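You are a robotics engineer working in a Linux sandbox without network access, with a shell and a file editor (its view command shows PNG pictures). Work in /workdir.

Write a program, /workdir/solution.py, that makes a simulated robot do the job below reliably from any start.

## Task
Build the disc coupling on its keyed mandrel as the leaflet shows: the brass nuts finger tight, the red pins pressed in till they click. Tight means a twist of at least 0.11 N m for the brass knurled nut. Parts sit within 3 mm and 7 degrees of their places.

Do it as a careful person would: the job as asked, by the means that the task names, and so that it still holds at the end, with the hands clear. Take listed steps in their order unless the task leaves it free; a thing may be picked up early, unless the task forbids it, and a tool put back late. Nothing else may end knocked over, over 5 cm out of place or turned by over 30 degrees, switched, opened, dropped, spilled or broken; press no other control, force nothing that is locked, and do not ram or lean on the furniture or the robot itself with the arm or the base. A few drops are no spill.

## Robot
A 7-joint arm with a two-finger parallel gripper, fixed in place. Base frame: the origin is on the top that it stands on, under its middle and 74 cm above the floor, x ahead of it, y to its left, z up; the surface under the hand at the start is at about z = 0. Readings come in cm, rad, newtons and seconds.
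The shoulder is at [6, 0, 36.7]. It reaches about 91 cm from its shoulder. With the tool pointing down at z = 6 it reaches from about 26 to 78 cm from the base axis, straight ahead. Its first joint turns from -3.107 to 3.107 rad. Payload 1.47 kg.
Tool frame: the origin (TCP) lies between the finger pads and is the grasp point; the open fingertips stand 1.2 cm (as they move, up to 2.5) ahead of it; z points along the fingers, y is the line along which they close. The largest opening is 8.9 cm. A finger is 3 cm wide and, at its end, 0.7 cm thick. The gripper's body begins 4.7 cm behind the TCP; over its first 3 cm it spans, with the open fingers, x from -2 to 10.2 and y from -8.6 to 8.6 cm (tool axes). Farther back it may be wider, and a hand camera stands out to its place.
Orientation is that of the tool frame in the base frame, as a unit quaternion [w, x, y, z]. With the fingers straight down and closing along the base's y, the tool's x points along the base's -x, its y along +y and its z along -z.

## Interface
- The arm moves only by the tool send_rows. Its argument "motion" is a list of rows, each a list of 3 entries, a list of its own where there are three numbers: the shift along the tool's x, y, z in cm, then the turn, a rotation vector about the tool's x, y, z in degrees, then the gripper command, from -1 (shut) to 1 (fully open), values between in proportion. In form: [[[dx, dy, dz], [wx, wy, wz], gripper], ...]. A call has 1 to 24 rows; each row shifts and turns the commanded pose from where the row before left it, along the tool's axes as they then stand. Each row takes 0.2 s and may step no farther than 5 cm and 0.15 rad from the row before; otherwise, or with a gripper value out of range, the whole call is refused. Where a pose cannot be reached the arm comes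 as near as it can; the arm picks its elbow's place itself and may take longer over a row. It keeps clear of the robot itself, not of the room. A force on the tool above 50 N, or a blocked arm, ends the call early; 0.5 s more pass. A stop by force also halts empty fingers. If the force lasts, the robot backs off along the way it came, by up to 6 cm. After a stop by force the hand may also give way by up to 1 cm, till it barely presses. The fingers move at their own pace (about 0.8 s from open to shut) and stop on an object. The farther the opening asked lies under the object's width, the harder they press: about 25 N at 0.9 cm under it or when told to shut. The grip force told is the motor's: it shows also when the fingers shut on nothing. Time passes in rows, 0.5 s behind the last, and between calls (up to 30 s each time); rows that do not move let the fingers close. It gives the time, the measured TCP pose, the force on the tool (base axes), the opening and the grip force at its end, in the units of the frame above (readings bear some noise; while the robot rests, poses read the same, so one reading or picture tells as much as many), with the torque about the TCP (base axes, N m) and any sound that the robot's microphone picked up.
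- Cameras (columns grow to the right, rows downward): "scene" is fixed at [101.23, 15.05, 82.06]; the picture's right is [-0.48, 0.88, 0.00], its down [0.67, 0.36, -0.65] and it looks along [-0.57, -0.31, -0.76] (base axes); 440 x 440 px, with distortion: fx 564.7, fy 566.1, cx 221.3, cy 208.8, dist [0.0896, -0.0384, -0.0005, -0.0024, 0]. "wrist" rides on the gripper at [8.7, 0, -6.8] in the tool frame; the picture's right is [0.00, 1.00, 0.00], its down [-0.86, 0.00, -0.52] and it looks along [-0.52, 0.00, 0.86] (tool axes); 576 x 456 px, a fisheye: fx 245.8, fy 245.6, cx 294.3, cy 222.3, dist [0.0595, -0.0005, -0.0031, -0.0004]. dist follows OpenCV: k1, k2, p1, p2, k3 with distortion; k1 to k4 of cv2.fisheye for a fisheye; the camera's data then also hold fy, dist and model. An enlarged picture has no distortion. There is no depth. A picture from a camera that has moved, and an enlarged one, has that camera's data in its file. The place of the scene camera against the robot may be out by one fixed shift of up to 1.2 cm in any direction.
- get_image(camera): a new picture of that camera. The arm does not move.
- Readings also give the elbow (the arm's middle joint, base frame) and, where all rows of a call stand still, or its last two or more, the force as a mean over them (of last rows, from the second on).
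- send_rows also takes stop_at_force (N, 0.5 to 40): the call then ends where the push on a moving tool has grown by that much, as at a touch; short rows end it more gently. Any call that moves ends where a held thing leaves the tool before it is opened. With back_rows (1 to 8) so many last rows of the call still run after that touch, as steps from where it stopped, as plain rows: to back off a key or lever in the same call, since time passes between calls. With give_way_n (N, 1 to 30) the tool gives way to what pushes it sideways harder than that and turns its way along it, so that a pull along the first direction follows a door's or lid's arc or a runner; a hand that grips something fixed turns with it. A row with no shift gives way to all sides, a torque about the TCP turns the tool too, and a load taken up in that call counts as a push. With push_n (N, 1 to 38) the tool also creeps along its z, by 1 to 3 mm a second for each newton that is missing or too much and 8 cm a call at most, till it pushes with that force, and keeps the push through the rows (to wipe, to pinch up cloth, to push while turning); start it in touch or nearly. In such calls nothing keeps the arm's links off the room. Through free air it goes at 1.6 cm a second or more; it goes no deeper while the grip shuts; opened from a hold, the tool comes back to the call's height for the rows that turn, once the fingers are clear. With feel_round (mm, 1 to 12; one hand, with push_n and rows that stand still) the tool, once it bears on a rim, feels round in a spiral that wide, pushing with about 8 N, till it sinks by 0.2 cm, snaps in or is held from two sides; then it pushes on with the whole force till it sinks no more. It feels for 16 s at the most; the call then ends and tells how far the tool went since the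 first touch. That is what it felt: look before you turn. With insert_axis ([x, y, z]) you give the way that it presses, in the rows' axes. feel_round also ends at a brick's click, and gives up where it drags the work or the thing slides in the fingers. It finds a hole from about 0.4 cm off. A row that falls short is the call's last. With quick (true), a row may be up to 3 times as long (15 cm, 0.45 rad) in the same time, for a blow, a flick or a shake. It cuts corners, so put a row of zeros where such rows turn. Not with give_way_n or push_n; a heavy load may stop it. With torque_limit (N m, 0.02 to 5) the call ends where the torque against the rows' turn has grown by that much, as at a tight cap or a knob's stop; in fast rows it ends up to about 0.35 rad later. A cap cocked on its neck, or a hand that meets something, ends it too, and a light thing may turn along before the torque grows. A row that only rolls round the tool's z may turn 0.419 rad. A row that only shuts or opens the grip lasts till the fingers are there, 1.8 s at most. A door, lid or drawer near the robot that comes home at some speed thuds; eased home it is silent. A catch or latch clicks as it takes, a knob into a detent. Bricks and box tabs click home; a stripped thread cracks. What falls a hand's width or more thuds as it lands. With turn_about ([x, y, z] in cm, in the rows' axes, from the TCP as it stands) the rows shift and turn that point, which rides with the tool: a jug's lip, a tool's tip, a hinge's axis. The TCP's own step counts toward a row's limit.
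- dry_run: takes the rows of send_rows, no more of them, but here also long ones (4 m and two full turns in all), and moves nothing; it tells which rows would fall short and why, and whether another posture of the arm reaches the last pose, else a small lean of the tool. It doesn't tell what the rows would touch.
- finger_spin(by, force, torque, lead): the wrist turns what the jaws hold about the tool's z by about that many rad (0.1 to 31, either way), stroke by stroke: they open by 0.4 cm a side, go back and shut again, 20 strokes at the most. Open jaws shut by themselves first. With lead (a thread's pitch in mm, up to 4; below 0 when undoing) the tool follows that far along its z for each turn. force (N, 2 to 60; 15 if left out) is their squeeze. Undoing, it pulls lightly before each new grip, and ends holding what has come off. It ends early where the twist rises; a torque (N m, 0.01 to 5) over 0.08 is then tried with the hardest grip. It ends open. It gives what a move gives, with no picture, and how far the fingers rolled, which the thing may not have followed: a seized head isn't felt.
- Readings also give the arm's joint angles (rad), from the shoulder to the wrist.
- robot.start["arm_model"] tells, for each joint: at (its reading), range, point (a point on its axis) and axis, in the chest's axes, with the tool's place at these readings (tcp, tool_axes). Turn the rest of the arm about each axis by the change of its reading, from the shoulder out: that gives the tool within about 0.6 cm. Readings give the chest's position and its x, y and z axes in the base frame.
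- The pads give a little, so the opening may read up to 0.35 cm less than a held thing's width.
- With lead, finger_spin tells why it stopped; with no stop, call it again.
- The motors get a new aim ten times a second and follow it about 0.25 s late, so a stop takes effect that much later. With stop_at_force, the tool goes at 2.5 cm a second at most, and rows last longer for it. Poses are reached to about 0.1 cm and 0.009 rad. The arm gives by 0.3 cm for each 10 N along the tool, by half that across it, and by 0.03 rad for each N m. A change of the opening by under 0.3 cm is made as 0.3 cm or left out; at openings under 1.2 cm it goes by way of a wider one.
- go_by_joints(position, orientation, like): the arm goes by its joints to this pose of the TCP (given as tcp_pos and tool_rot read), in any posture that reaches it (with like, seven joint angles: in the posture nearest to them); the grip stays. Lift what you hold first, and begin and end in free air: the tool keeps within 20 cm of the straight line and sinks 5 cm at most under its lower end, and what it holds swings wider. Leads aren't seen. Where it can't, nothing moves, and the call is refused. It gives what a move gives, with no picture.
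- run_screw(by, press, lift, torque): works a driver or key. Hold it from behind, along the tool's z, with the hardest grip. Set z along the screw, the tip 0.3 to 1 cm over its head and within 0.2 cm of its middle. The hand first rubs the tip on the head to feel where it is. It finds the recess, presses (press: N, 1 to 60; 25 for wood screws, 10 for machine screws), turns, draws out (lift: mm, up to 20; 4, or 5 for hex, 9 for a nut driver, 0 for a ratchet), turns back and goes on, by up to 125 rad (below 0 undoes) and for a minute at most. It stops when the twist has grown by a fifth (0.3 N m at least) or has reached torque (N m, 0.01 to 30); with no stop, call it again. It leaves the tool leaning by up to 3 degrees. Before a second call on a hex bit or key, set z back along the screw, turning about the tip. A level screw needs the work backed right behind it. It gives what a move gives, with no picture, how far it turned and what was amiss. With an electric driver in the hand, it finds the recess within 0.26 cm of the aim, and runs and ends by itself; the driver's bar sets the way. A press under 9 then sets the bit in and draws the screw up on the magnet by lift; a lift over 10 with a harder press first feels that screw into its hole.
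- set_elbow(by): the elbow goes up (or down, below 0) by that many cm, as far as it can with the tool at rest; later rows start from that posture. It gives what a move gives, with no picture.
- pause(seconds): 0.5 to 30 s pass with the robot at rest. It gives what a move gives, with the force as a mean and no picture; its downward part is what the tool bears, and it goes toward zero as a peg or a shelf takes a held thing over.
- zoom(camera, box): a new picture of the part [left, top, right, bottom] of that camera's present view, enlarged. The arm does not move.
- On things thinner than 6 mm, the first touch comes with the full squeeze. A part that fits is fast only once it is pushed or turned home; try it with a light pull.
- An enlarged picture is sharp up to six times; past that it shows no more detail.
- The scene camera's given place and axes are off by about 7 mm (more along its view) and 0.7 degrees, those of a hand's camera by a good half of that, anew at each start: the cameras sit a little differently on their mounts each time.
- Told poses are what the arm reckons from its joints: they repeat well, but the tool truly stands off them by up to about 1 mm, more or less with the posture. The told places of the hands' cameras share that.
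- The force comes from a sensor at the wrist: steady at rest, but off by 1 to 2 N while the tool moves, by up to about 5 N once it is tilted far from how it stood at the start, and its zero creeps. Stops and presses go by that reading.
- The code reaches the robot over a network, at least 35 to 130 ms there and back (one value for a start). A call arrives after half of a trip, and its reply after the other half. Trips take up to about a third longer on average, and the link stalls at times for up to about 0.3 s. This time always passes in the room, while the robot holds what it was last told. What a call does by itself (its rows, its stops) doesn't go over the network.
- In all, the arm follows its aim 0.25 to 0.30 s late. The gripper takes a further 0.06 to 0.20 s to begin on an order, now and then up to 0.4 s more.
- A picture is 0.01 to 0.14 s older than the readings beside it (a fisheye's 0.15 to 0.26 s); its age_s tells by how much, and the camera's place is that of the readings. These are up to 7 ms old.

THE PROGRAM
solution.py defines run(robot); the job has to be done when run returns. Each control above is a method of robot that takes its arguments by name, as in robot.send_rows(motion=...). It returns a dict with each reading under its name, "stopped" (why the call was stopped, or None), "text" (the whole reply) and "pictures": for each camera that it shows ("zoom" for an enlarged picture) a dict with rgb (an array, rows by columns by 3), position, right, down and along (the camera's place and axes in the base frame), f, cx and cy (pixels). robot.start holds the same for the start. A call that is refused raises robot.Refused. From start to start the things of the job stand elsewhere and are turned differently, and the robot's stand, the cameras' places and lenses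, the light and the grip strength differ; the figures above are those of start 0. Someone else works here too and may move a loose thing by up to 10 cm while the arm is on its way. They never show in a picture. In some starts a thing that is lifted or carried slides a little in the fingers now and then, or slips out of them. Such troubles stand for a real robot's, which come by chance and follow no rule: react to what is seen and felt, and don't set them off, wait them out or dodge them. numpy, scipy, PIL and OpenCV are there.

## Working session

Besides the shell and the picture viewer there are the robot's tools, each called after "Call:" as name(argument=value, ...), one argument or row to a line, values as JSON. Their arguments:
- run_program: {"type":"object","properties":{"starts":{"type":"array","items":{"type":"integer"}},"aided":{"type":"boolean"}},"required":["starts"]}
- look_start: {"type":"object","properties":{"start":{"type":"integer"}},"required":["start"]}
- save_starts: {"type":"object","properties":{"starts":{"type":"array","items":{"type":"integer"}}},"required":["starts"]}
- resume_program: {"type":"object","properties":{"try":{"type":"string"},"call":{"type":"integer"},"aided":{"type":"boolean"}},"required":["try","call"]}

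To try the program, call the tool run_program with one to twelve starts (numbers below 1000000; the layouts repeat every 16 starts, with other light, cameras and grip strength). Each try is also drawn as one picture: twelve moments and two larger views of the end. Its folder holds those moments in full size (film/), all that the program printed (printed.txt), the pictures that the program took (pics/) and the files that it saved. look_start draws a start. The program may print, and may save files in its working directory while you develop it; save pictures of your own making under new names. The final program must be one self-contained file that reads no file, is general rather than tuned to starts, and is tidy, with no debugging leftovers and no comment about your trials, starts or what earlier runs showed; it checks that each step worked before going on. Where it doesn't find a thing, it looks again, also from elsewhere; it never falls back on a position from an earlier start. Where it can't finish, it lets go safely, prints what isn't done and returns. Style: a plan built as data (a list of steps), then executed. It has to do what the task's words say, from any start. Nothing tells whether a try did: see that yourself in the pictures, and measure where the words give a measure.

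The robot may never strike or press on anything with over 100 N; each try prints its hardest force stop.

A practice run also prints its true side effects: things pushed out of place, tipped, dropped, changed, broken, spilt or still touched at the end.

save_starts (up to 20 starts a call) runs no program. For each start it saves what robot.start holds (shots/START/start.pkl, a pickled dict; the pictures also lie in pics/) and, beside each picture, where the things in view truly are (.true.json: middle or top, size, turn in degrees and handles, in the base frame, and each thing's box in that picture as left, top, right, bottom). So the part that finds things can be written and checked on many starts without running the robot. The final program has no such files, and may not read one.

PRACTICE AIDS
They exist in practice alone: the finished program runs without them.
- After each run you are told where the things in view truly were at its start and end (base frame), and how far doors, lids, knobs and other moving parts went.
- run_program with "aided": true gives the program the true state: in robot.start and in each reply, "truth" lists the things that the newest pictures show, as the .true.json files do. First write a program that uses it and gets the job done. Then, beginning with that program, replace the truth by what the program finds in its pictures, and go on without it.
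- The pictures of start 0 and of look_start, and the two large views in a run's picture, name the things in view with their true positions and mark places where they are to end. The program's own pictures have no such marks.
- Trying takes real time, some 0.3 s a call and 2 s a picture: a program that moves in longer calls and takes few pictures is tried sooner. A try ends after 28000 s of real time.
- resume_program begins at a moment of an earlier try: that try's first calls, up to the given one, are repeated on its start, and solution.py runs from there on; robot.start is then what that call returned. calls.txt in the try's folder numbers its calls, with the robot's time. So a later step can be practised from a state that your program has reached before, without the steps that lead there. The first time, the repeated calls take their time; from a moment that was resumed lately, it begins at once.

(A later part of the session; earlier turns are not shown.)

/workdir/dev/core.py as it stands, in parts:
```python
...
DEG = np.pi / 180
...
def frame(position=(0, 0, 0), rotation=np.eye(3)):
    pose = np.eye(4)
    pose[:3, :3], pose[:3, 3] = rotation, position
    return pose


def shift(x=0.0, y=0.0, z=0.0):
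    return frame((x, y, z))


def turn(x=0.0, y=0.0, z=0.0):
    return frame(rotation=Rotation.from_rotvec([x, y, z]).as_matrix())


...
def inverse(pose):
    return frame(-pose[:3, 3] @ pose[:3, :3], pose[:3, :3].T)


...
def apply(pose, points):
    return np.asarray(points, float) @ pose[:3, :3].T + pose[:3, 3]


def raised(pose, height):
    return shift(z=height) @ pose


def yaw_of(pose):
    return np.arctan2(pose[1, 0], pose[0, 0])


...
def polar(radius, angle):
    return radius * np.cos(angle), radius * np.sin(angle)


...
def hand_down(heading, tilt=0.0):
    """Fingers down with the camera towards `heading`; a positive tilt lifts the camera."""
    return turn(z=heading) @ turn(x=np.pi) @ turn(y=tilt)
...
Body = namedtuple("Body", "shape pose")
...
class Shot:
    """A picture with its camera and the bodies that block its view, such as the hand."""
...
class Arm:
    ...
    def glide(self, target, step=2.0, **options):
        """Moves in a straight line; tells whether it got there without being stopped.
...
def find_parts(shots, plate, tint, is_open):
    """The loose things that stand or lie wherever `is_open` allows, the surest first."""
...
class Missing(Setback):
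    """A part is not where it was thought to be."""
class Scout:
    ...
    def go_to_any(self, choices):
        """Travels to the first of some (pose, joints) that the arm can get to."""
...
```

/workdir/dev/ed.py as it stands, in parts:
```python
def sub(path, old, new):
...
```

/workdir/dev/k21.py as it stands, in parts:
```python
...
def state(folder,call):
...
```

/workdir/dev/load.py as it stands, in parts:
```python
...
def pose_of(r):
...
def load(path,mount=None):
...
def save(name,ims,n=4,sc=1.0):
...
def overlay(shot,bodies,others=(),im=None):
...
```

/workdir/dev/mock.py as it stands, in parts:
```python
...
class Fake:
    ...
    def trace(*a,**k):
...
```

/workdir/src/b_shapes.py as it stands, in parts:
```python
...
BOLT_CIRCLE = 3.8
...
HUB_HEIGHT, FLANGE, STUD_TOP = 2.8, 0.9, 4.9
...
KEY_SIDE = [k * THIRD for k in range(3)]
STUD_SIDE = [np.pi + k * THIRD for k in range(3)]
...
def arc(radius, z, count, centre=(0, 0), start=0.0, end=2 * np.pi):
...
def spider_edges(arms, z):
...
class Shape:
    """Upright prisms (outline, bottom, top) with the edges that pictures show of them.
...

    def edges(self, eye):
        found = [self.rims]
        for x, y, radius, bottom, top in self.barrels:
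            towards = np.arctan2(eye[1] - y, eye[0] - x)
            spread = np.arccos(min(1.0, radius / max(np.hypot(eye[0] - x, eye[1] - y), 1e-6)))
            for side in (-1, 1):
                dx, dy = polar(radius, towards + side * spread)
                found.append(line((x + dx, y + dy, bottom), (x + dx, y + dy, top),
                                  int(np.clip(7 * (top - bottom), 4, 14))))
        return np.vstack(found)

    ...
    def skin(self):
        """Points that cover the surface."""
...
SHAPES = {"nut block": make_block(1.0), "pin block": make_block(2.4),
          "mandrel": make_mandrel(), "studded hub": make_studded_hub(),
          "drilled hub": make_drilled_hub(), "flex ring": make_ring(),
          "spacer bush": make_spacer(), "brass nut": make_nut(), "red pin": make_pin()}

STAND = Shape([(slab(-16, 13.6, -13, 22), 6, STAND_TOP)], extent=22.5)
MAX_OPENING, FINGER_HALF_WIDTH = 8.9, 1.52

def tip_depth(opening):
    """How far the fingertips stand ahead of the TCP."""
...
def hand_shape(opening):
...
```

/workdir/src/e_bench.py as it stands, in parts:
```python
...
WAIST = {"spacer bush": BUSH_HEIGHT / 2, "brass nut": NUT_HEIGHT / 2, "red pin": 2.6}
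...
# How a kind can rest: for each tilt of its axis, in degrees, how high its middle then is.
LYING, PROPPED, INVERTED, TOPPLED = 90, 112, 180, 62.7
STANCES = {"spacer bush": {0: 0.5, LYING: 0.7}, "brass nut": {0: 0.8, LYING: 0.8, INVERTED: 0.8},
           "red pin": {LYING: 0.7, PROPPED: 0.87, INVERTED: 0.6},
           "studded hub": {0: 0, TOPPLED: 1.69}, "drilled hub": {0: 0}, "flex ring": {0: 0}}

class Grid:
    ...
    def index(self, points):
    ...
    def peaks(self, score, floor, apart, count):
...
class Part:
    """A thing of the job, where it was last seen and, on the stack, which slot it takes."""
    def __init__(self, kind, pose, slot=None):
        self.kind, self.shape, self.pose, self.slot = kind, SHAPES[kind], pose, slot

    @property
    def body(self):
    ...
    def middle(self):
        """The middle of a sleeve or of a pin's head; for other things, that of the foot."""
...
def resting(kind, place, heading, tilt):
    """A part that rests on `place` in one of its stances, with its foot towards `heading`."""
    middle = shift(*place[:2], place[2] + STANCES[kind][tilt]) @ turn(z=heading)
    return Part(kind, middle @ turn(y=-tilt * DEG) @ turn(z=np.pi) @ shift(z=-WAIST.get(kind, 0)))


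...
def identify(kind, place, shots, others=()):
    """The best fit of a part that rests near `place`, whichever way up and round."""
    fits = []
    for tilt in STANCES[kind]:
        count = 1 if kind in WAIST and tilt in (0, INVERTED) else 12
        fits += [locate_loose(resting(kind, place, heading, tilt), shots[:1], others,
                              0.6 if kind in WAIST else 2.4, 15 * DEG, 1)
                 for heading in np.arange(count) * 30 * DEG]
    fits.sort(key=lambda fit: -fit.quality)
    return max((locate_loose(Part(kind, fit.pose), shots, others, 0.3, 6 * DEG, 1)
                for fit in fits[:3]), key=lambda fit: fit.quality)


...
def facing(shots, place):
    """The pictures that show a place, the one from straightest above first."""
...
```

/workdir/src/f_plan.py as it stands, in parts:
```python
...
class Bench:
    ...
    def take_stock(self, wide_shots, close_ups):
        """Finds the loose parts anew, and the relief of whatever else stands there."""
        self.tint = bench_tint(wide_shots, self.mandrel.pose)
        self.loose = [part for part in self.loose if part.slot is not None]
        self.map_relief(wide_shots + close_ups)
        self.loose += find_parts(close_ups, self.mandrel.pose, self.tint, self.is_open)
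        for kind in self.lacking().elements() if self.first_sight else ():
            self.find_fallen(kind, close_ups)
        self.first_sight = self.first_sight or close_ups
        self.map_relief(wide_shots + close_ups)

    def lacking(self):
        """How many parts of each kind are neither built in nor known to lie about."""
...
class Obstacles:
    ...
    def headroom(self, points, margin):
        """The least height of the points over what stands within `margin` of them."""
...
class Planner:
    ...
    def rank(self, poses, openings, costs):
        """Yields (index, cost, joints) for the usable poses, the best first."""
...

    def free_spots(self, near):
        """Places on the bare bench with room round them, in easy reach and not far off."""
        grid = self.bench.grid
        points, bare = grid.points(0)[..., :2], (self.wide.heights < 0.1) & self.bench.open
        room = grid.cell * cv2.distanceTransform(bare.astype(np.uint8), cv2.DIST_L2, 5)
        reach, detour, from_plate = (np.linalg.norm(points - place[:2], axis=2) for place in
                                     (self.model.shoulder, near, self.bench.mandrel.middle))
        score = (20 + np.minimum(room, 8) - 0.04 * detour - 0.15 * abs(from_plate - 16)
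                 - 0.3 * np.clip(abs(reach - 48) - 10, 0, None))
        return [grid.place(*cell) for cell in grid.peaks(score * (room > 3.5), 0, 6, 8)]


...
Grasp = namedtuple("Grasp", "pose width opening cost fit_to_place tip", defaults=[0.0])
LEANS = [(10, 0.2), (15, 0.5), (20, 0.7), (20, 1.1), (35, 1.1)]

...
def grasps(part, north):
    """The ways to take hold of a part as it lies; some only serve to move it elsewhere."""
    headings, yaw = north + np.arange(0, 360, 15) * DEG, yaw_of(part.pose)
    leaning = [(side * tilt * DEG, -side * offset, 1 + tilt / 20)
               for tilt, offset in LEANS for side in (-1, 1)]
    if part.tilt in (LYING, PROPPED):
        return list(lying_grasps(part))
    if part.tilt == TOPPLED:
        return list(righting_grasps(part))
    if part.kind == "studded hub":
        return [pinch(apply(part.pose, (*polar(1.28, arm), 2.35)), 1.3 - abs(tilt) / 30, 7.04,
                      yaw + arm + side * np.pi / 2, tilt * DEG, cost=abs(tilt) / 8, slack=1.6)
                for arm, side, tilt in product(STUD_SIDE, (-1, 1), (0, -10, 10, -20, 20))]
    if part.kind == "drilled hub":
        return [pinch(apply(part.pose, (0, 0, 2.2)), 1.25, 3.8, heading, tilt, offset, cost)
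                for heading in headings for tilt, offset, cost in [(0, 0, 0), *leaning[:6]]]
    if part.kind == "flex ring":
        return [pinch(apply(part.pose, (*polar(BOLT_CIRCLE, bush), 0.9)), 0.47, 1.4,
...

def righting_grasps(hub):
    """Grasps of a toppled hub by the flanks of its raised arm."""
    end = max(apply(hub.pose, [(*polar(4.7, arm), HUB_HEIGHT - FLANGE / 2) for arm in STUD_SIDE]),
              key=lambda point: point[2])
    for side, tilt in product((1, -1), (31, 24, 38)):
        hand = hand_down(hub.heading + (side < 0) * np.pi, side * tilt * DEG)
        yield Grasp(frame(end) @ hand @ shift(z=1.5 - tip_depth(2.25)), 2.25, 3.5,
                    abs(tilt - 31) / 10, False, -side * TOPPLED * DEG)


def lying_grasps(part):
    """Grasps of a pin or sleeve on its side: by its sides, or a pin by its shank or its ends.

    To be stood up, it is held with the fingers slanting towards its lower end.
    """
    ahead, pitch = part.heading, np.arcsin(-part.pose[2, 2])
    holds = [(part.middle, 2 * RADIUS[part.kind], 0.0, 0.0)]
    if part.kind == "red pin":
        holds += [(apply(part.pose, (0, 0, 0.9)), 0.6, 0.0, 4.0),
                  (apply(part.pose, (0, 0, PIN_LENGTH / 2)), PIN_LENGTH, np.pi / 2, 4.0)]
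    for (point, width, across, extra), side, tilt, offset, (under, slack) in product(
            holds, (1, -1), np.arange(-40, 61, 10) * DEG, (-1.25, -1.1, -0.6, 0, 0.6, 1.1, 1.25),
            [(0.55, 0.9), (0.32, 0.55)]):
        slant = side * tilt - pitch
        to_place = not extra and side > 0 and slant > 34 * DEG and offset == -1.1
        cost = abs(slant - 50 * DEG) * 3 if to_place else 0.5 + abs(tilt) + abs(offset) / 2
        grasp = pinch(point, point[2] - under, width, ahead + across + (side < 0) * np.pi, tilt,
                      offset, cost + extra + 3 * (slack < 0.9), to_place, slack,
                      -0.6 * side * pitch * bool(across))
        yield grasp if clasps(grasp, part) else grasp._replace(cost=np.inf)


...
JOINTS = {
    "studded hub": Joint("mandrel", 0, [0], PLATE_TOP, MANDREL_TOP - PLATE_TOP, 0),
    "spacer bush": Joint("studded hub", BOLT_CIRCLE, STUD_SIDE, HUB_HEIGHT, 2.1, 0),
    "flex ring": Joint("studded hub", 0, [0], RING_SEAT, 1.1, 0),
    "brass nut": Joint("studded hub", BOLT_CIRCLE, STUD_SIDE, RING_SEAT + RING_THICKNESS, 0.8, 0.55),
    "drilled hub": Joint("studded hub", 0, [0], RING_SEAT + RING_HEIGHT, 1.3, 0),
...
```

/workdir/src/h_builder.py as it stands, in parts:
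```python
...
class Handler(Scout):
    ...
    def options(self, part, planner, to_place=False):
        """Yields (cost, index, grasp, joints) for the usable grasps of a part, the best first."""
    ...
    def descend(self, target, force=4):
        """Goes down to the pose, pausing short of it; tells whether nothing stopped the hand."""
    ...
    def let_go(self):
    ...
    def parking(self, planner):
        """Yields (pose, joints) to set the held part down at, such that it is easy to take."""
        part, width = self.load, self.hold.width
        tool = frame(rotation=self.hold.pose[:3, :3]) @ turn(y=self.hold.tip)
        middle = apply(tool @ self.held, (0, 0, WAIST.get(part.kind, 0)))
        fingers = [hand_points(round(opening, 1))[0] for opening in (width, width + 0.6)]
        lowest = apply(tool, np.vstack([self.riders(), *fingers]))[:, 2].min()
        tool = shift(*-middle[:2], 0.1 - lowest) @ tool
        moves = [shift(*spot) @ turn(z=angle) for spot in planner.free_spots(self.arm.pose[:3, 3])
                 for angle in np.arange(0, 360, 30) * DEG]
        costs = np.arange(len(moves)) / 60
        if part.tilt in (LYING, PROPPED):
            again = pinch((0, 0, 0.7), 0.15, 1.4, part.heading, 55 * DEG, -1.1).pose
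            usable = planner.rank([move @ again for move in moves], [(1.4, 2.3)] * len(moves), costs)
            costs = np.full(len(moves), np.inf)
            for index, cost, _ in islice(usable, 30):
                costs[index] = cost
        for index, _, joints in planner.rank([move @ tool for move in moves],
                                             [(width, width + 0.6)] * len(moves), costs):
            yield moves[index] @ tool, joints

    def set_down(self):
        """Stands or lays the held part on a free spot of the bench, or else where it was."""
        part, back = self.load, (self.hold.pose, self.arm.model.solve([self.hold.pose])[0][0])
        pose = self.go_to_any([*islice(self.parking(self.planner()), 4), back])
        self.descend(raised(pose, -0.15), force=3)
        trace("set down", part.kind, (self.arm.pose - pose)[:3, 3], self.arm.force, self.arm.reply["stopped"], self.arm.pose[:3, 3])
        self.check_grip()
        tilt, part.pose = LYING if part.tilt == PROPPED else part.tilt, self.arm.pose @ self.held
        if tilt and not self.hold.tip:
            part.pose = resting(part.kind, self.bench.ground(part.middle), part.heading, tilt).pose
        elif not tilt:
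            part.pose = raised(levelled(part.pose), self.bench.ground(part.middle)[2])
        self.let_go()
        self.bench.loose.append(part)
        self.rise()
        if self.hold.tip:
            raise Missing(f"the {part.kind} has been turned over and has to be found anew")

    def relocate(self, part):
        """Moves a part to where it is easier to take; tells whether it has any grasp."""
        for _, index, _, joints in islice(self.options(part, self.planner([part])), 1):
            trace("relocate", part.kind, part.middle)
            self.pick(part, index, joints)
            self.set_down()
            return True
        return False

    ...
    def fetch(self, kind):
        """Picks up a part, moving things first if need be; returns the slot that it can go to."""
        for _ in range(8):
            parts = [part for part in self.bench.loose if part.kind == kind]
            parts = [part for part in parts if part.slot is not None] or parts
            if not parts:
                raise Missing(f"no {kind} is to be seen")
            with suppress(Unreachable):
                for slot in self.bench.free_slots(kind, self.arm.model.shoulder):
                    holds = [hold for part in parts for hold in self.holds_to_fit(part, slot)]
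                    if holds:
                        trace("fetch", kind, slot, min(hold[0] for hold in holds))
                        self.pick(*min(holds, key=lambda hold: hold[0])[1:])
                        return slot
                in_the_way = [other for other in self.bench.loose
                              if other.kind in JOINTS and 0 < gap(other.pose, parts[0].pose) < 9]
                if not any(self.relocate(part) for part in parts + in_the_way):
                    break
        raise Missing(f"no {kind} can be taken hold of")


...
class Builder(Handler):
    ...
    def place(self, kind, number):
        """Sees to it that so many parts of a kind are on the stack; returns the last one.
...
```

```bash
cd /workdir; rm -rf src_v3; cp -r src src_v3; cd dev; cat ed.py; cat > e1.py <<'E'
from ed import sub
sub('b_shapes.py','''
STAND = Shape(''','''# The hubs with the edges of their undersides too, for when they have fallen over.
OVERTURNED = {
    "studded hub": SHAPES["studded hub"].plus(
        [spider_edges(STUD_SIDE, HUB_HEIGHT - FLANGE), arc(1.89, 0, 48), arc(1.03, 0, 30)],
        [(0, 0, 1.9, 0.1, HUB_HEIGHT - FLANGE - 0.1)]),
    "drilled hub": SHAPES["drilled hub"].plus(
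        [spider_edges(KEY_SIDE, 0), arc(1.03, 0, 30),
         *(arc(0.33, 0, 14, polar(BOLT_CIRCLE, angle)) for angle in KEY_SIDE)], [])}

STAND = Shape(''')
sub('b_shapes.py','''    def edges(self, eye):
''','''    def plus(self, rims, barrels):
        return Shape(self.solids, [self.rims, *rims], [*self.barrels, *barrels], self.extent)

    def edges(self, eye):
''')
sub('e_bench.py','''LYING, PROPPED, INVERTED, TOPPLED = 90, 112, 180, 62.7
''','''LYING, PROPPED, INVERTED = 90, 112, 180
''')
sub('e_bench.py','''           "studded hub": {0: 0, TOPPLED: 1.69}, "drilled hub": {0: 0}, "flex ring": {0: 0}}''',
'''           "studded hub": {0: 0, 62.7: 1.69, 108: 3.6, INVERTED: STUD_TOP},
           "drilled hub": {0: 0, 117.3: 2.97, INVERTED: HUB_HEIGHT}, "flex ring": {0: 0}}''')
sub('e_bench.py','''        self.kind, self.shape, self.pose, self.slot = kind, SHAPES[kind], pose, slot

''','''        self.kind, self.pose, self.slot = kind, pose, slot

    @property
    def overturned(self):
        return self.kind in OVERTURNED and self.tilt > 0

    @property
    def shape(self):
        return (OVERTURNED if self.overturned else SHAPES)[self.kind]

''')
sub('e_bench.py','''    return Part(kind, middle @ turn(y=-tilt * DEG) @ turn(z=np.pi) @ shift(z=-WAIST.get(kind, 0)))
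''','''    arm_up = turn(y=-tilt * DEG) @ turn(z=np.pi * (kind == "studded hub"))
    return Part(kind, middle @ arm_up @ shift(z=-WAIST.get(kind, 0)))
''')
sub('e_bench.py','''        count = 1 if kind in WAIST and tilt in (0, INVERTED) else 12
''','''        count = 12 if tilt % INVERTED else 1 if kind in WAIST else 4
''')
sub('f_plan.py','''    if part.tilt in (LYING, PROPPED):
        return list(lying_grasps(part))
    if part.tilt == TOPPLED:
        return list(righting_grasps(part))
''','''    if part.overturned:
        return list(flank_grasps(part))
    if part.tilt in (LYING, PROPPED):
        return list(lying_grasps(part))
''')
s=open('/workdir/src/f_plan.py').read()
a=s.index('def righting_grasps'); b=s.index('def lying_grasps')
sub('f_plan.py',s[a:b],'''def flank_grasps(hub):
    """Grasps of an overturned hub by the flanks of a level or raised arm, from its end."""
    arms, z = FLANGES[hub.kind]
    for arm, side, steeper in product(arms, (1, -1), (0, 12, 24)):
        point = apply(hub.pose, (*polar(3.25, arm), z))
        x, y, rise = apply(hub.pose, (0, 0, z)) - point
        tilt = min(np.arctan2(np.hypot(x, y), -rise), 50 * DEG) - steeper * DEG
        hand = hand_down(np.arctan2(side * y, side * x), side * tilt)
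        yield Grasp(frame(point) @ hand @ shift(z=-tip_depth(2.25)), 2.25, 3.5,
                    steeper / 10 if rise < 0.5 else np.inf, False)


''')
sub('f_plan.py','''LEANS = [''','''FLANGES = {"studded hub": (STUD_SIDE, HUB_HEIGHT - FLANGE / 2),
           "drilled hub": (KEY_SIDE, FLANGE / 2)}
LEANS = [''')
sub('h_builder.py','''        """Stands or lays the held part on a free spot of the bench, or else where it was."""
''','''        """Stands or lays the held part on a free spot of the bench, or else where it was."""
        if self.load.overturned:
            return self.stand_up()
''')
sub('h_builder.py','''    def relocate(self, part):
''','''    def dangle(self):
        """Points the fingers down; the hub swivels between their tips and hangs straight."""
        arm, tips = self.arm, shift(z=tip_depth(self.hold.width))
        x, _, z = apply(inverse(tips) @ self.held, (0, 0, FLANGES[self.load.kind][1]))
        self.held = tips @ turn(y=-np.arctan2(x, z)) @ inverse(tips) @ self.held
        self.rise(extra=2)
        arm.glide(frame(arm.pose[:3, 3]) @ hand_down(yaw_of(arm.pose)), step=1.0)
        return apply(inverse(tips) @ self.held, self.load.shape.skin[::5])

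    def stand_up(self):
        """Lets a hanging hub touch the bench, then draws it along and down onto its foot."""
        arm, width, points = self.arm, self.hold.width, self.dangle()
        forward, angles = -np.sign(self.held[0, 2]), np.linspace(0, np.pi / 2, 10)
        heights = np.array([apply(turn(y=-forward * a), points)[:, 2].max() for a in angles])
        ahead = 1.3 * angles[1] * (np.cumsum(heights) - heights[0]) - 5
        path = [shift(forward * x, 0, z + tip_depth(width)) @ hand_down(0)
                for x, z in zip(ahead, heights)]
        lane = np.array([(forward * x, y, 0.2) for x in range(-7, 8) for y in range(-4, 5)])
        planner = self.planner()
        moves = planner.free_places(arm.pose[:3, 3])
        costs = [k / 60 + 5 * (planner.wide.headroom(apply(move, lane), 0.8) < 0)
                 for k, move in enumerate(moves)]
        ways = planner.rank([move @ path[-1] for move in moves], [(width, width + 0.6)] * len(moves),
                            costs)
        start = self.go_to_any((moves[k] @ path[0], joints) for k, _, joints in ways)
        self.descend(raised(start, -1), force=3)
        excess = np.clip((arm.pose - start)[2, 3], -1, 1)
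        trace("dangling", excess, arm.force, arm.opening)
        for pose, angle in zip(path[1:], angles[1:]):
            if not arm.glide(raised(start @ inverse(path[0]) @ pose, excess * np.cos(angle)), 0.4,
                             stop_at_force=10):
                break
            trace("drawn", angle, arm.force, arm.opening)
        self.let_go()
        self.rise()
        raise Missing("the hub has been stood up and has to be found anew")

    def relocate(self, part):
''')
sub('h_builder.py','''        moves = [shift(*spot) @ turn(z=angle) for spot in planner.free_spots(self.arm.pose[:3, 3])
                 for angle in np.arange(0, 360, 30) * DEG]
''','''        moves = planner.free_places(self.arm.pose[:3, 3])
''')
sub('f_plan.py','''    def free_spots(self, near):
        """Places on the bare bench with room round them, in easy reach and not far off."""''','''    def free_places(self, near):
        """Poses on the bare bench with room round them, in easy reach and not far off."""''')
sub('f_plan.py','''        return [grid.place(*cell) for cell in grid.peaks(score * (room > 3.5), 0, 6, 8)]''','''        return [shift(*grid.place(*cell)) @ turn(z=angle * DEG)
                for cell in grid.peaks(score * (room > 3.5), 0, 6, 8) for angle in range(0, 360, 30)]''')
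E
python e1.py; grep -n "TOPPLED\|free_spots" ../src/*.py *.py | grep -v "^core\|^e1" | head; cat > k35.py <<'E'
from k21 import *
import time,sys,re
def light(folder,lo,hi,mount):
    log=pickle.load(open(f'/workdir/runs/{folder}/log.pkl','rb')); shots=[]
    for i,(name,args,r) in enumerate(log):
        if 'tcp_pos' in r: pose,op=pose_of(r),r['opening']
        if name in('get_image','zoom') and any(a<=i<=b for a,b in zip(lo,hi)):
            s=Shot(list(r['pictures'].values())[0],mount,Body(hand_shape(op),pose)); s.kind=name; s.index=i; s.truth=r.get('truth'); shots.append(s)
    return shots
def things(z):
    t=z.truth or []; return t.get('things',[]) if isinstance(t,dict) else t
def rescan(folder,lo,hi):
    calls=sorted(int(f[-8:-4]) for f in glob.glob(f'/workdir/runs/{folder}/state_*.pkl'))
    B,log=state(folder,max(c for c in calls if c<=lo)); del log
    sh=light(folder,[0,lo],[calls[1],hi],B.arm.mount)
    first=[z for k,z in enumerate(sh) if z.index<=calls[1] and z.kind=='zoom' and sh[k-1].kind=='get_image' and z.index==sh[k-1].index+1]
    B.bench.first_sight=first[-6:]
    now=[z for z in sh if z.index>=lo]
    return B,[z for z in now if z.kind=='get_image'],[z for z in now if z.kind=='zoom']
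def one(job):
    B,wide,close=rescan(*job); out=[]
    core.trace=lambda *a,**k:out.append(str(a))
    t=time.time(); B.bench.take_stock(wide,close)
    hub=[p for p in B.bench.loose if p.kind=='studded hub']
    out.append(f'{job} {time.time()-t:.0f}s lacking {dict(B.bench.lacking())} {[(p.tilt,p.middle.round(1)) for p in hub]}')
    for p in hub:
        out.append(str([(round(c,2),i) for c,i,h,j in islice(B.options(p,B.planner([p])),5)]))
    ims=[overlay(z,[hub[0].body]) for z in facing(close,hub[0].middle)[:1]] if hub else []
    return '\n'.join(out),ims
if __name__=='__main__':
  from multiprocessing import Pool
  cv2.setNumThreads(1); ims=[]
  for l,i in Pool(2).imap(one,[('019_start1',65,92),('019_start2',138,175),('019_start3',91,127),('019_start5',66,98)]): print(l,flush=True); ims+=i
  save('a.png',ims,2)
E
timeout 560 python k35.py
```

```text
def sub(path, old, new):
    path='/workdir/src/'+path if '/' not in path else path
    s=open(path).read(); assert s.count(old)==1,(path,old,s.count(old)); open(path,'w').write(s.replace(old,new))
k21.py:20:    print(P.free_spots(B.arm.pose[:3,3]))
t7.py:37:                spot = b.planner().free_spots(arm.pose[:3, 3])[0]
('fallen', 'studded hub', [0.63])
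('019_start1', 65, 92) 56s lacking {'brass nut': 1} [(108, array([ 29.2, -36.8,   3.6]))]
[(np.float64(0.27), np.int64(3)), (np.float64(0.52), np.int64(0)), (np.float64(1.42), np.int64(4)), (np.float64(1.59), np.int64(1)), (np.float64(2.71), np.int64(5))]
('fallen', 'studded hub', [0.63])
('019_start2', 138, 175) 46s lacking {} [(180, array([ 52.2, -22.6,   4.9]))]
[(np.float64(0.83), np.int64(0)), (np.float64(1.45), np.int64(6)), (np.float64(1.71), np.int64(4)), (np.float64(1.94), np.int64(10)), (np.float64(1.98), np.int64(1))]
('fallen', 'studded hub', [0.82, 0.71])
('019_start3', 91, 127) 44s lacking {} [(180, array([ 66.4, -33. ,   4.9]))]
[(np.float64(0.68), np.int64(6)), (np.float64(1.0), np.int64(0)), (np.float64(1.66), np.int64(10)), (np.float64(1.8), np.int64(7)), (np.float64(1.88), np.int64(4))]
('fallen', 'studded hub', [0.7])
('019_start5', 66, 98) 44s lacking {} [(62.7, array([ 56.2, -27.9,   1.7]))]
[(np.float64(0.01), np.int64(3)), (np.float64(1.21), np.int64(4)), (np.float64(1.74), np.int64(0)), (np.float64(2.41), np.int64(5)), (np.float64(2.83), np.int64(1))]
```

View /workdir/pics/a.png

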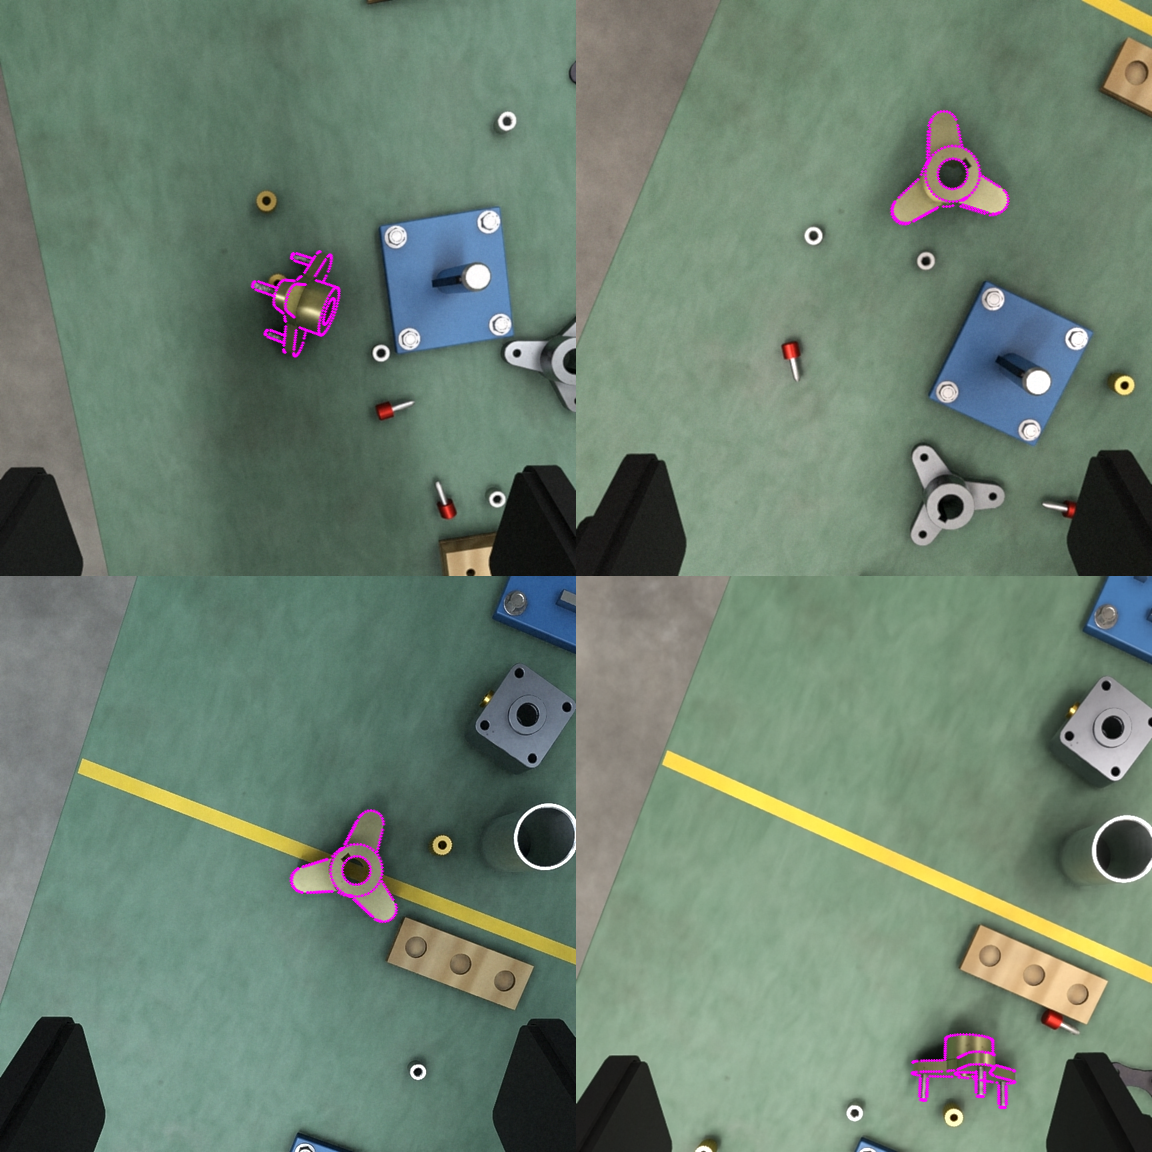

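```bash
cd /workdir/dev; cat > e2.py <<'E'
from ed import sub
sub('h_builder.py','''                    break
        raise Missing(f"no {kind} can be taken hold of")''','''                    break
        self.bench.mirages += [part.pose for part in parts]
        raise Missing(f"no {kind} can be taken hold of")''')
sub('f_plan.py','''        self.loose += find_parts(close_ups, self.mandrel.pose, self.tint, self.is_open)
''','''        used_up = JOINTS.keys() - self.lacking().keys()
        self.loose += [part for part in find_parts(close_ups, self.mandrel.pose, self.tint,
                                                   self.is_open) if part.kind not in used_up]
''')
E
python e2.py; cat mock.py | head -70; timeout 500 python mock.py 0 | tail -3; cd ..; sh dev/mk.sh dev/t9.py
```

```text
from load import *
import time,sys,types,traceback
from k8 import bench_of
class Refused(Exception): pass
class Fake:
    Refused=Refused
    def __init__(s,start):
        s.start=start; s.K=Kinematics(start); s.j=np.array(start['joint angles']); s.pose=pose_of(start); s.op=8.87; s.n=0; s.spun=0; s.b=None
    def reply(s,**k):
        x,y,z,w=Rotation.from_matrix(s.pose[:3,:3]).as_quat(); s.n+=1
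        return {'tool_rot':[w,x,y,z],'tcp_pos':s.pose[:3,3].copy(),'joint angles':s.j,'opening':s.op,'wrist_force':[0,0,0],'stopped':None,'text':'','time_s':0,**k}
    def send_rows(s,motion,stop_at_force=None):
        assert 1<=len(motion)<=24
        for d,w,g in motion:
            assert np.linalg.norm(d)<=5 and np.linalg.norm(w)*DEG<=.15 and -1<=g<=1
            p=s.pose@twist(np.array([*d,*(np.array(w)*DEG)]))
            if stop_at_force and stop_at_force>=20: return s.reply(heard='snap',stopped='force')
            j=s.K.follow(p,s.j)
            if j is None:
                s.K.high+=.06; j=s.K.follow(p,s.j); s.K.high-=.06
            if j is None: s.notes.append(f'SHORT {p[:3,3].round(1)} {p[:3,2].round(2)} {s.j.round(2)} {s.K.descend(p[None],s.j[None])[0].round(2)}'); return s.reply(stopped='fell short')
            s.pose,s.j=p,j
            want=(g+1)/2*8.9
            if want<s.op and not s.b.load:
                f=sys._getframe(); w=0
                while f:
                    if f.f_code.co_name=='pick' and want==0: w=f.f_locals['hold'].width
                    f=f.f_back
                s.op=max(want,w)
            elif want>s.op or not s.b.load: s.op=want
        return s.reply()
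    def dry_run(s,motion):
        p,j=s.pose,s.j
        for d,w,g in motion:
            for k in range(5):
                p=p@twist(np.array([*d,*(np.array(w)*DEG)])/5); j=s.K.follow(p,j)
                if j is None: s.notes.append('DRY'); return {'would fall short':[1]}
        return {}
    def pause(s,seconds): return s.reply()
    def go_by_joints(s,position,orientation,like):
        s.j=np.array(like); s.pose=s.K.forward(s.j[None])[0][0]; return s.reply()
    def finger_spin(s,by,**k):
        s.op=2.45; s.spun+=by>10
        return s.reply(text='rose to the torque' if by>10 and s.spun%3==0 else '')
def one(seed):
    bench,K=bench_of(seed); log=pickle.load(open(survey_dir(seed)+'/log.pkl','rb'))
    r=Fake(log[0][2]); r.notes=notes=[]
    def trace(*a,**k):
        if a[0] in('relocate','SETBACK'): notes.append(f'{a[0]} {a[1]}')
        if a[0]=='fetch': notes.append(f'{a[1][:3]}{a[2]}:{a[3]:.1f}')
    core.trace=trace
    core.Arm.close_up=lambda *a,**k: types.SimpleNamespace(blockers=[])
    core.locate=core.refine=lambda body,*a,**k: Fit(body.pose,.9)
    core.identify=lambda *a,**k: Fit(None,0)
    import os
    mode=os.environ.get('FALL')
    if mode:
        rs=np.random.RandomState(seed)
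        for p in bench.loose:
            if p.kind in STANCES and (p.kind in WAIST or p.kind=='studded hub') and p.tilt!=PROPPED and gap(p.pose,bench.mandrel.pose)>9:
                t=rs.choice([t for t in STANCES[p.kind] if t and t!=PROPPED]); p.pose=resting(p.kind,p.middle*[1,1,0],rs.rand()*6.28,float(t)).pose
    def look(b):
        notes.append('LOOK')
        p=b.bench.loose[-1]; p.pose=levelled(p.pose) if p.kind=='studded hub' else resting(p.kind,p.middle*[1,1,0],p.heading,90).pose
    def survey(b): b.bench=bench; r.b=b
    core.PLAN[0]=Step('s',survey,())
    core.Scout.look_again=look
    old=core.Scout.__dict__.get('_is',core.Scout.is_seated); core.Scout._is=old
    def is_seated(b,part,allow,lean=0):
        if allow<.36 and JOINTS[part.kind].release: part.pose=b.bench.seat(part.kind,part.slot)
0 54s calls 429 stu0:1.0 spa0:2.1 spa1:2.3 spa2:5.2 fle0:0.2 bra0:0.1 bra1:1.8 relocate brass nut bra2:0.0 dri0:0.4 relocate red pin red0:1.8 relocate red pin red2:1.3 relocate red pin red1:1.9
```

Call:
run_program(
  starts=[1,3,5,7],
  aided=true,
)

```text
start 1: the program ran to its end; ended at 1059 s after 626 calls; force stops 0; side effects: none; picture: runs/020_start1/film.png
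truly, at the start (base frame, cm): studded hub middle [32.5, -49.4, 2.5], turned 148.0 degrees; bushed flex ring middle [21.4, -66.1, 0.7], turned -47.0 degrees; drilled hub middle [10.5, -44.5, 1.4], turned -121.0 degrees; spacer bush middle [8.2, -32.5, 0.5], turned 69.0 degrees; spacer bush middle [23.6, -36.6, 0.5], turned -132.0 degrees; spacer bush middle [26.6, -56.8, 0.5], turned 15.0 degrees; brass knurled nut middle [33.7, -36.2, 0.8], turned 47.0 degrees; red drive pin middle [11.8, -29.8, 0.7], turned -123.0 degrees; brass knurled nut middle [38.2, -40.8, 0.8], turned -30.0 degrees; red drive pin middle [5.5, -57.0, 0.7], turned -51.0 degrees; brass knurled nut middle [12.8, -63.6, 0.8], turned 4.0 degrees; red drive pin middle [19.8, -33.7, 0.7], turned -127.0 degrees; pin block middle [4.0, -29.2, 1.2], turned 135.0 degrees
truly, at the end (base frame, cm): studded hub middle [22.1, -45.0, 3.5], turned 134.0 degrees; bushed flex ring middle [21.4, -66.1, 0.7], turned -47.0 degrees; drilled hub middle [10.5, -44.5, 1.4], turned -121.0 degrees; spacer bush middle [20.1, -47.1, 4.3], turned 53.0 degrees; spacer bush middle [26.5, -45.4, 4.3], turned 122.0 degrees; spacer bush middle [26.6, -57.1, 0.7], turned 3.0 degrees; brass knurled nut middle [33.7, -36.2, 0.8], turned 47.0 degrees; red drive pin middle [11.8, -29.8, 0.7], turned -123.0 degrees; brass knurled nut middle [38.2, -40.8, 0.8], turned -30.0 degrees; red drive pin middle [5.5, -57.0, 0.7], turned -51.0 degrees; brass knurled nut middle [12.8, -63.6, 0.8], turned 4.0 degrees; red drive pin middle [19.8, -33.7, 0.7], turned -127.0 degrees; cylinder barrel middle [45.4, -70.6, 3.2], turned 135.0 degrees; nut block middle [38.0, -63.1, 0.5], turned 135.0 degrees; front cap middle [54.0, -74.0,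 1.6], turned 123.0 degrees; blue wiper ring middle [47.5, -81.2, 0.5], turned -45.0 degrees
fit the studded hub: the studded hub has slipped out of the fingers
fit spacer bush 1: the fingers did not close on the spacer bush
fit spacer bush 1: the spacer bush has slipped out of the fingers
fit spacer bush 3: no spacer bush can be taken hold of
fit spacer bush 3: no spacer bush can be taken hold of
fit spacer bush 3: no spacer bush can be taken hold of
fit spacer bush 3: no spacer bush can be taken hold of
fit spacer bush 3: no spacer bush can be taken hold of
fit spacer bush 3: no spacer bush can be taken hold of
fit spacer bush 3: the arm was stopped on its way: the arm was blocked; the commanded pose is now the measured one
fit spacer bush 3: no spacer bush is to be seen
fit spacer bush 3: no spacer bush can be taken hold of
Not done: fit spacer bush 3, fit the flex ring, start brass nut 1, tighten brass nut 1, start brass nut 2, tighten brass nut 2, start brass nut 3, tighten brass nut 3, fit the drilled hub, insert red pin 1, press red pin 1, insert red pin 2, press red pin 2, insert red pin 3, press red pin 3
cpu 569.2 calls 627

start 3: the program ran to its end; ended at 1622 s after 975 calls; force stops 0; side effects: none; picture: runs/020_start3/film.png
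truly, at the start (base frame, cm): studded hub middle [55.7, -22.3, 2.5], turned 141.0 degrees; bushed flex ring middle [40.5, -41.4, 0.7], turned -121.0 degrees; drilled hub middle [43.7, -7.0, 1.4], turned -101.0 degrees; spacer bush middle [27.8, -5.3, 0.5], turned 170.0 degrees; spacer bush middle [34.7, -22.3, 0.5], turned 138.0 degrees; spacer bush middle [33.6, 1.1, 0.5], turned 162.0 degrees; brass knurled nut middle [28.4, -12.0, 0.8], turned -27.0 degrees; red drive pin middle [39.4, -29.0, 0.7], turned -65.0 degrees; brass knurled nut middle [30.6, -31.4, 0.8], turned 17.0 degrees; red drive pin middle [26.0, -17.5, 0.7], turned 57.0 degrees; brass knurled nut middle [65.3, -40.5, 0.8], turned 90.0 degrees; red drive pin middle [19.4, -17.8, 0.7], turned -8.0 degrees
truly, at the end (base frame, cm): studded hub middle [39.7, -20.3, 3.5], turned 131.0 degrees; bushed flex ring middle [40.5, -19.6, 5.4], turned -109.0 degrees; drilled hub middle [43.7, -7.0, 1.4], turned -101.0 degrees; spacer bush middle [44.1, -20.9, 4.3], turned 128.0 degrees; brass knurled nut middle [37.6, -22.1, 5.9], turned 16.0 degrees; red drive pin middle [39.4, -29.0, 0.7], turned -65.0 degrees; brass knurled nut middle [28.8, -40.1, 1.0], turned -22.0 degrees; red drive pin middle [26.0, -17.5, 0.7], turned 57.0 degrees; brass knurled nut middle [44.0, -20.9, 5.9], turned -5.0 degrees; red drive pin middle [19.4, -17.8, 0.7], turned -8.0 degrees; cylinder barrel middle [63.1, -45.8, 3.2], turned 135.0 degrees; nut block middle [55.7, -38.4, 0.5], turned 135.0 degrees; leaflet middle [16.3, -43.3, 13.3], turned 138.0 degrees; blue wiper ring middle [65.2, -56.4, 0.5], turned -45.0 degrees; front cap middle [71.7, -49.2, 1.6], turned 123.0 degrees
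fit the studded hub: the studded hub has slipped out of the fingers
fit the studded hub: the hub has been stood up and has to be found anew
fit the studded hub: the studded hub has slipped out of the fingers
fit spacer bush 1: the spacer bush has slipped out of the fingers
fit spacer bush 3: the fingers did not close on the spacer bush
fit the flex ring: the flex ring has slipped out of the fingers
start brass nut 1: the brass nut has slipped out of the fingers
start brass nut 3: no brass nut can be taken hold of
start brass nut 3: no brass nut can be taken hold of
start brass nut 3: no brass nut can be taken hold of
start brass nut 3: no brass nut can be taken hold of
start brass nut 3: no brass nut can be taken hold of
start brass nut 3: no brass nut can be taken hold of
start brass nut 3: no brass nut can be taken hold of
start brass nut 3: no brass nut can be taken hold of
start brass nut 3: no brass nut can be taken hold of
Not done: start brass nut 3, tighten brass nut 3, fit the drilled hub, insert red pin 1, press red pin 1, insert red pin 2, press red pin 2, insert red pin 3, press red pin 3
cpu 439.4 calls 976

start 5: the program ran to its end; ended at 1856 s after 972 calls; force stops 0; side effects: none; picture: runs/020_start5/film.png
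truly, at the start (base frame, cm): studded hub middle [64.7, -21.2, 2.5], turned 13.0 degrees; bushed flex ring middle [44.8, -38.7, 0.7], turned 149.0 degrees; drilled hub middle [31.2, -16.7, 1.4], turned -11.0 degrees; spacer bush middle [53.5, -16.8, 0.5], turned 166.0 degrees; spacer bush middle [43.2, -25.2, 0.5], turned 87.0 degrees; spacer bush middle [27.1, -25.7, 0.5], turned -66.0 degrees; brass knurled nut middle [50.4, -24.5, 0.8], turned -5.0 degrees; red drive pin middle [53.6, -30.1, 0.7], turned -71.0 degrees; brass knurled nut middle [55.0, -3.7, 0.8], turned 83.0 degrees; red drive pin middle [35.1, 8.7, 0.7], turned -160.0 degrees; brass knurled nut middle [36.1, -26.4, 0.8], turned -149.0 degrees; red drive pin middle [19.4, 10.4, 0.7], turned -101.0 degrees; leaflet middle [22.7, -47.1, 13.3], turned 133.0 degrees; pin block middle [25.2, -0.9, 1.2], turned 135.0 degrees
truly, at the end (base frame, cm): studded hub middle [43.3, -16.8, 3.5], turned 133.0 degrees; bushed flex ring middle [44.0, -16.1, 5.4], turned 132.0 degrees; drilled hub middle [44.7, -15.4, 7.5], turned 132.0 degrees; brass knurled nut middle [43.2, -12.4, 5.9], turned -96.0 degrees; red drive pin middle [44.8, -19.8, 6.6], turned -65.0 degrees; brass knurled nut middle [47.6, -17.2, 5.9], turned 50.0 degrees; red drive pin middle [46.8, -13.5, 6.6], turned -13.0 degrees; brass knurled nut middle [41.2, -18.7, 5.9], turned -77.0 degrees; red drive pin middle [40.4, -14.9, 6.6], turned -150.0 degrees; pin block middle [25.2, -0.9, 1.2], turned 135.0 degrees; nut block middle [59.2, -34.8, 0.5], turned 135.0 degrees; leaflet middle [22.7, -47.1, 13.3], turned 133.0 degrees; cylinder barrel middle [66.6, -42.3, 3.2], turned 135.0 degrees
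truly, parts that move: teal mailer left inner wall turns from 90 (shut) to 0 (open) degrees: 0 at the start, 0 to 0 on the way, 0 at the end; teal mailer left wall top turns from 90 (shut) to 0 (open) degrees: 0 at the start, 0 to 0 on the way, 0 at the end
fit the studded hub: the studded hub has slipped out of the fingers
fit spacer bush 1: the spacer bush has slipped out of the fingers
fit the flex ring: the flex ring has slipped out of the fingers
start brass nut 1: the brass nut has slipped out of the fingers
start brass nut 3: the brass nut has been turned over and has to be found anew
start brass nut 3: the brass nut has not gone all the way on
start brass nut 3: the brass nut is not where it was
fit the drilled hub: the drilled hub has slipped out of the fingers
insert red pin 1: the red pin has slipped out of the fingers
cpu 336.9 calls 973

start 7: the program ran to its end; ended at 1885 s after 965 calls; force stops 0; side effects: none; picture: runs/020_start7/film.png
truly, at the start (base frame, cm): studded hub middle [46.9, -33.5, 2.5], turned 161.0 degrees; bushed flex ring middle [38.6, -47.3, 0.7], turned -177.0 degrees; drilled hub middle [36.8, -13.9, 1.4], turned 168.0 degrees; spacer bush middle [23.8, -2.6, 0.5], turned 78.0 degrees; spacer bush middle [32.8, -23.3, 0.5], turned 9.0 degrees; spacer bush middle [55.7, -21.5, 0.5], turned 58.0 degrees; brass knurled nut middle [56.8, -36.8, 0.8], turned -158.0 degrees; red drive pin middle [24.3, -28.5, 0.7], turned 109.0 degrees; brass knurled nut middle [36.1, -34.9, 0.8], turned 134.0 degrees; red drive pin middle [47.5, -19.6, 0.7], turned -22.0 degrees; brass knurled nut middle [58.1, -31.0, 0.8], turned 89.0 degrees; red drive pin middle [31.4, -38.1, 0.7], turned 12.0 degrees; pin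 block middle [21.7, -11.5, 1.2], turned 135.0 degrees; leaflet middle [14.9, -53.1, 13.3], turned 133.0 degrees; nut block middle [55.7, -45.4, 0.5], turned 135.0 degrees
truly, at the end (base frame, cm): studded hub middle [39.7, -27.4, 3.5], turned 132.0 degrees; bushed flex ring middle [40.4, -26.7, 5.4], turned -108.0 degrees; drilled hub middle [41.1, -26.1, 7.5], turned 133.0 degrees; spacer bush middle [37.6, -29.3, 4.3], turned -122.0 degrees; brass knurled nut middle [37.6, -29.3, 5.9], turned -130.0 degrees; red drive pin middle [41.2, -30.4, 6.6], turned -36.0 degrees; brass knurled nut middle [44.1, -27.9, 5.9], turned 178.0 degrees; red drive pin middle [43.2, -24.2, 6.6], turned -117.0 degrees; brass knurled nut middle [39.6, -23.0, 5.9], turned -22.0 degrees; red drive pin middle [36.8, -25.6, 6.6], turned -132.0 degrees; pin block middle [21.7, -11.5, 1.2], turned 135.0 degrees; nut block middle [55.7, -45.4, 0.5], turned 135.0 degrees; leaflet middle [14.9, -53.1, 13.3], turned 133.0 degrees; cylinder barrel middle [63.1, -52.9, 3.2], turned 135.0 degrees
truly, parts that move: teal mailer left inner wall turns from 90 (shut) to 0 (open) degrees: 0 at the start, 0 to 0 on the way, 0 at the end
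fit the studded hub: the studded hub has slipped out of the fingers
fit spacer bush 1: the spacer bush has slipped out of the fingers
fit the flex ring: the flex ring has slipped out of the fingers
start brass nut 1: the brass nut has slipped out of the fingers
start brass nut 3: no brass nut can be taken hold of
start brass nut 3: no brass nut can be taken hold of
start brass nut 3: no brass nut can be taken hold of
fit the drilled hub: the drilled hub has slipped out of the fingers
insert red pin 1: the red pin has slipped out of the fingers
cpu 400.2 calls 966
```

```bash
cd /workdir/runs; f() { grep -v -E "REFUSED|poised|entered|lowered| stack |at grasp| lifted| held " $1/trace.txt | sed -E 's/looked again (\{[^}]*\}).*/looked again \1/' | cut -c1-170; }; f 020_start1 | tail -62; grep "looked again" 020_start1/trace.txt | grep -o "('space[^)]*)" | tail -12
```

```text
0 STEP survey the bench
47 STEP make room round the mandrel
47 STEP fit the studded hub
47 fetch studded hub 0 0.85
52 pinpoint studded hub 0.78 [0.03 0.09 0.01] 0 0
56 shut 7.01 7.04 [-0.04 0.40 0.42]
63 DROPPED studded hub [33.13 -48.64 10.49]
64 SETBACK the studded hub has slipped out of the fingers
92 looked again {}
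92 fetch studded hub 0 0.78
96 pinpoint studded hub 0.87 [0.04 -0.01 0.00] 0 0
100 shut 7.01 7.04 [0.02 0.51 0.13]
122 sighting studded hub 0.89 [0.02 0.01 0.06 0.002 -0.003 -0.004] height 0.06
122 STEP fit spacer bush 1
122 fetch spacer bush 0 2.09
127 pinpoint spacer bush 0.82 [0.02 0.08 -0.00] 0 0
131 shut 0.00 1.40 [-0.05 0.76 -0.13]
132 SETBACK the fingers did not close on the spacer bush
161 looked again {}
161 fetch spacer bush 0 2.09
165 pinpoint spacer bush 0.68 [0.00 0.05 0.00] 0 0
169 shut 1.41 1.40 [0.11 0.35 0.21]
176 DROPPED spacer bush [26.68 -57.05 10.52]
177 SETBACK the spacer bush has slipped out of the fingers
205 looked again {'spacer bush': 1}
242 fallen spacer bush [0.37, 0.36]
242 looked again {}
242 fetch spacer bush 0 2.10
247 pinpoint spacer bush 0.79 [0.03 0.06 -0.00] 0 0
251 shut 1.41 1.40 [-0.52 0.27 0.30]
271 sighting spacer bush 0.82 [0.00 -0.00 -0.02 -0.003 0.008 0.000] height -0.02
271 STEP fit spacer bush 2
271 fetch spacer bush 1 4.50
277 pinpoint spacer bush 0.89 [0.03 -0.03 0.00] 0 0
281 shut 1.41 1.40 [-0.60 0.54 -0.01]
303 sighting spacer bush 0.89 [0.02 -0.00 -0.02 -0.006 0.005 0.000] height -0.02
303 STEP fit spacer bush 3
303 SETBACK no spacer bush can be taken hold of
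331 looked again {'spacer bush': 1}
368 fallen spacer bush [0.32]
368 looked again {}
368 SETBACK no spacer bush can be taken hold of
396 fallen spacer bush [0.4]
396 looked again {}
396 SETBACK no spacer bush can be taken hold of
424 fallen spacer bush [0.16, 0.64]
424 looked again {}
424 SETBACK no spacer bush can be taken hold of
452 looked again {'spacer bush': 1}
489 fallen spacer bush [0.39]
489 looked again {}
489 SETBACK no spacer bush can be taken hold of
517 fallen spacer bush [0.24]
517 looked again {}
517 SETBACK no spacer bush can be taken hold of
545 looked again {'spacer bush': 1}
560 STOPPED go_by_joints the arm was blocked; the commanded pose is now the measured one [4.44, -23.45, 33.53] 8.90
560 SETBACK the arm was stopped on its way: the arm was blocked; the commanded pose is now the measured one
560 SETBACK no spacer bush is to be seen
588 looked again {'spacer bush': 1}
625 looked again {}
625 SETBACK no spacer bush can be taken hold of
('space', 0, [26.5, -56.8, 0.5])
('space', 0, [1.3, -39.3, 0.5])
('space', 0, [23.5, -36.7, 0.5])
('space', 0, [23.5, -36.7, 0.5])
('space', 0, [1.3, -39.3, 0.5])
('space', 90, [69.1, -84.4, 0.7])
('space', 90, [55.4, -84.3, 0.7])
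('space', 90, [57.2, -86.0, 0.7])
('space', 90, [57.3, -75.5, 0.7])
('space', 90, [62.2, -77.6, 0.7])
('space', 90, [57.2, -86.0, 0.7])
('space', 0, [55.8, -83.9, 0.5])
```

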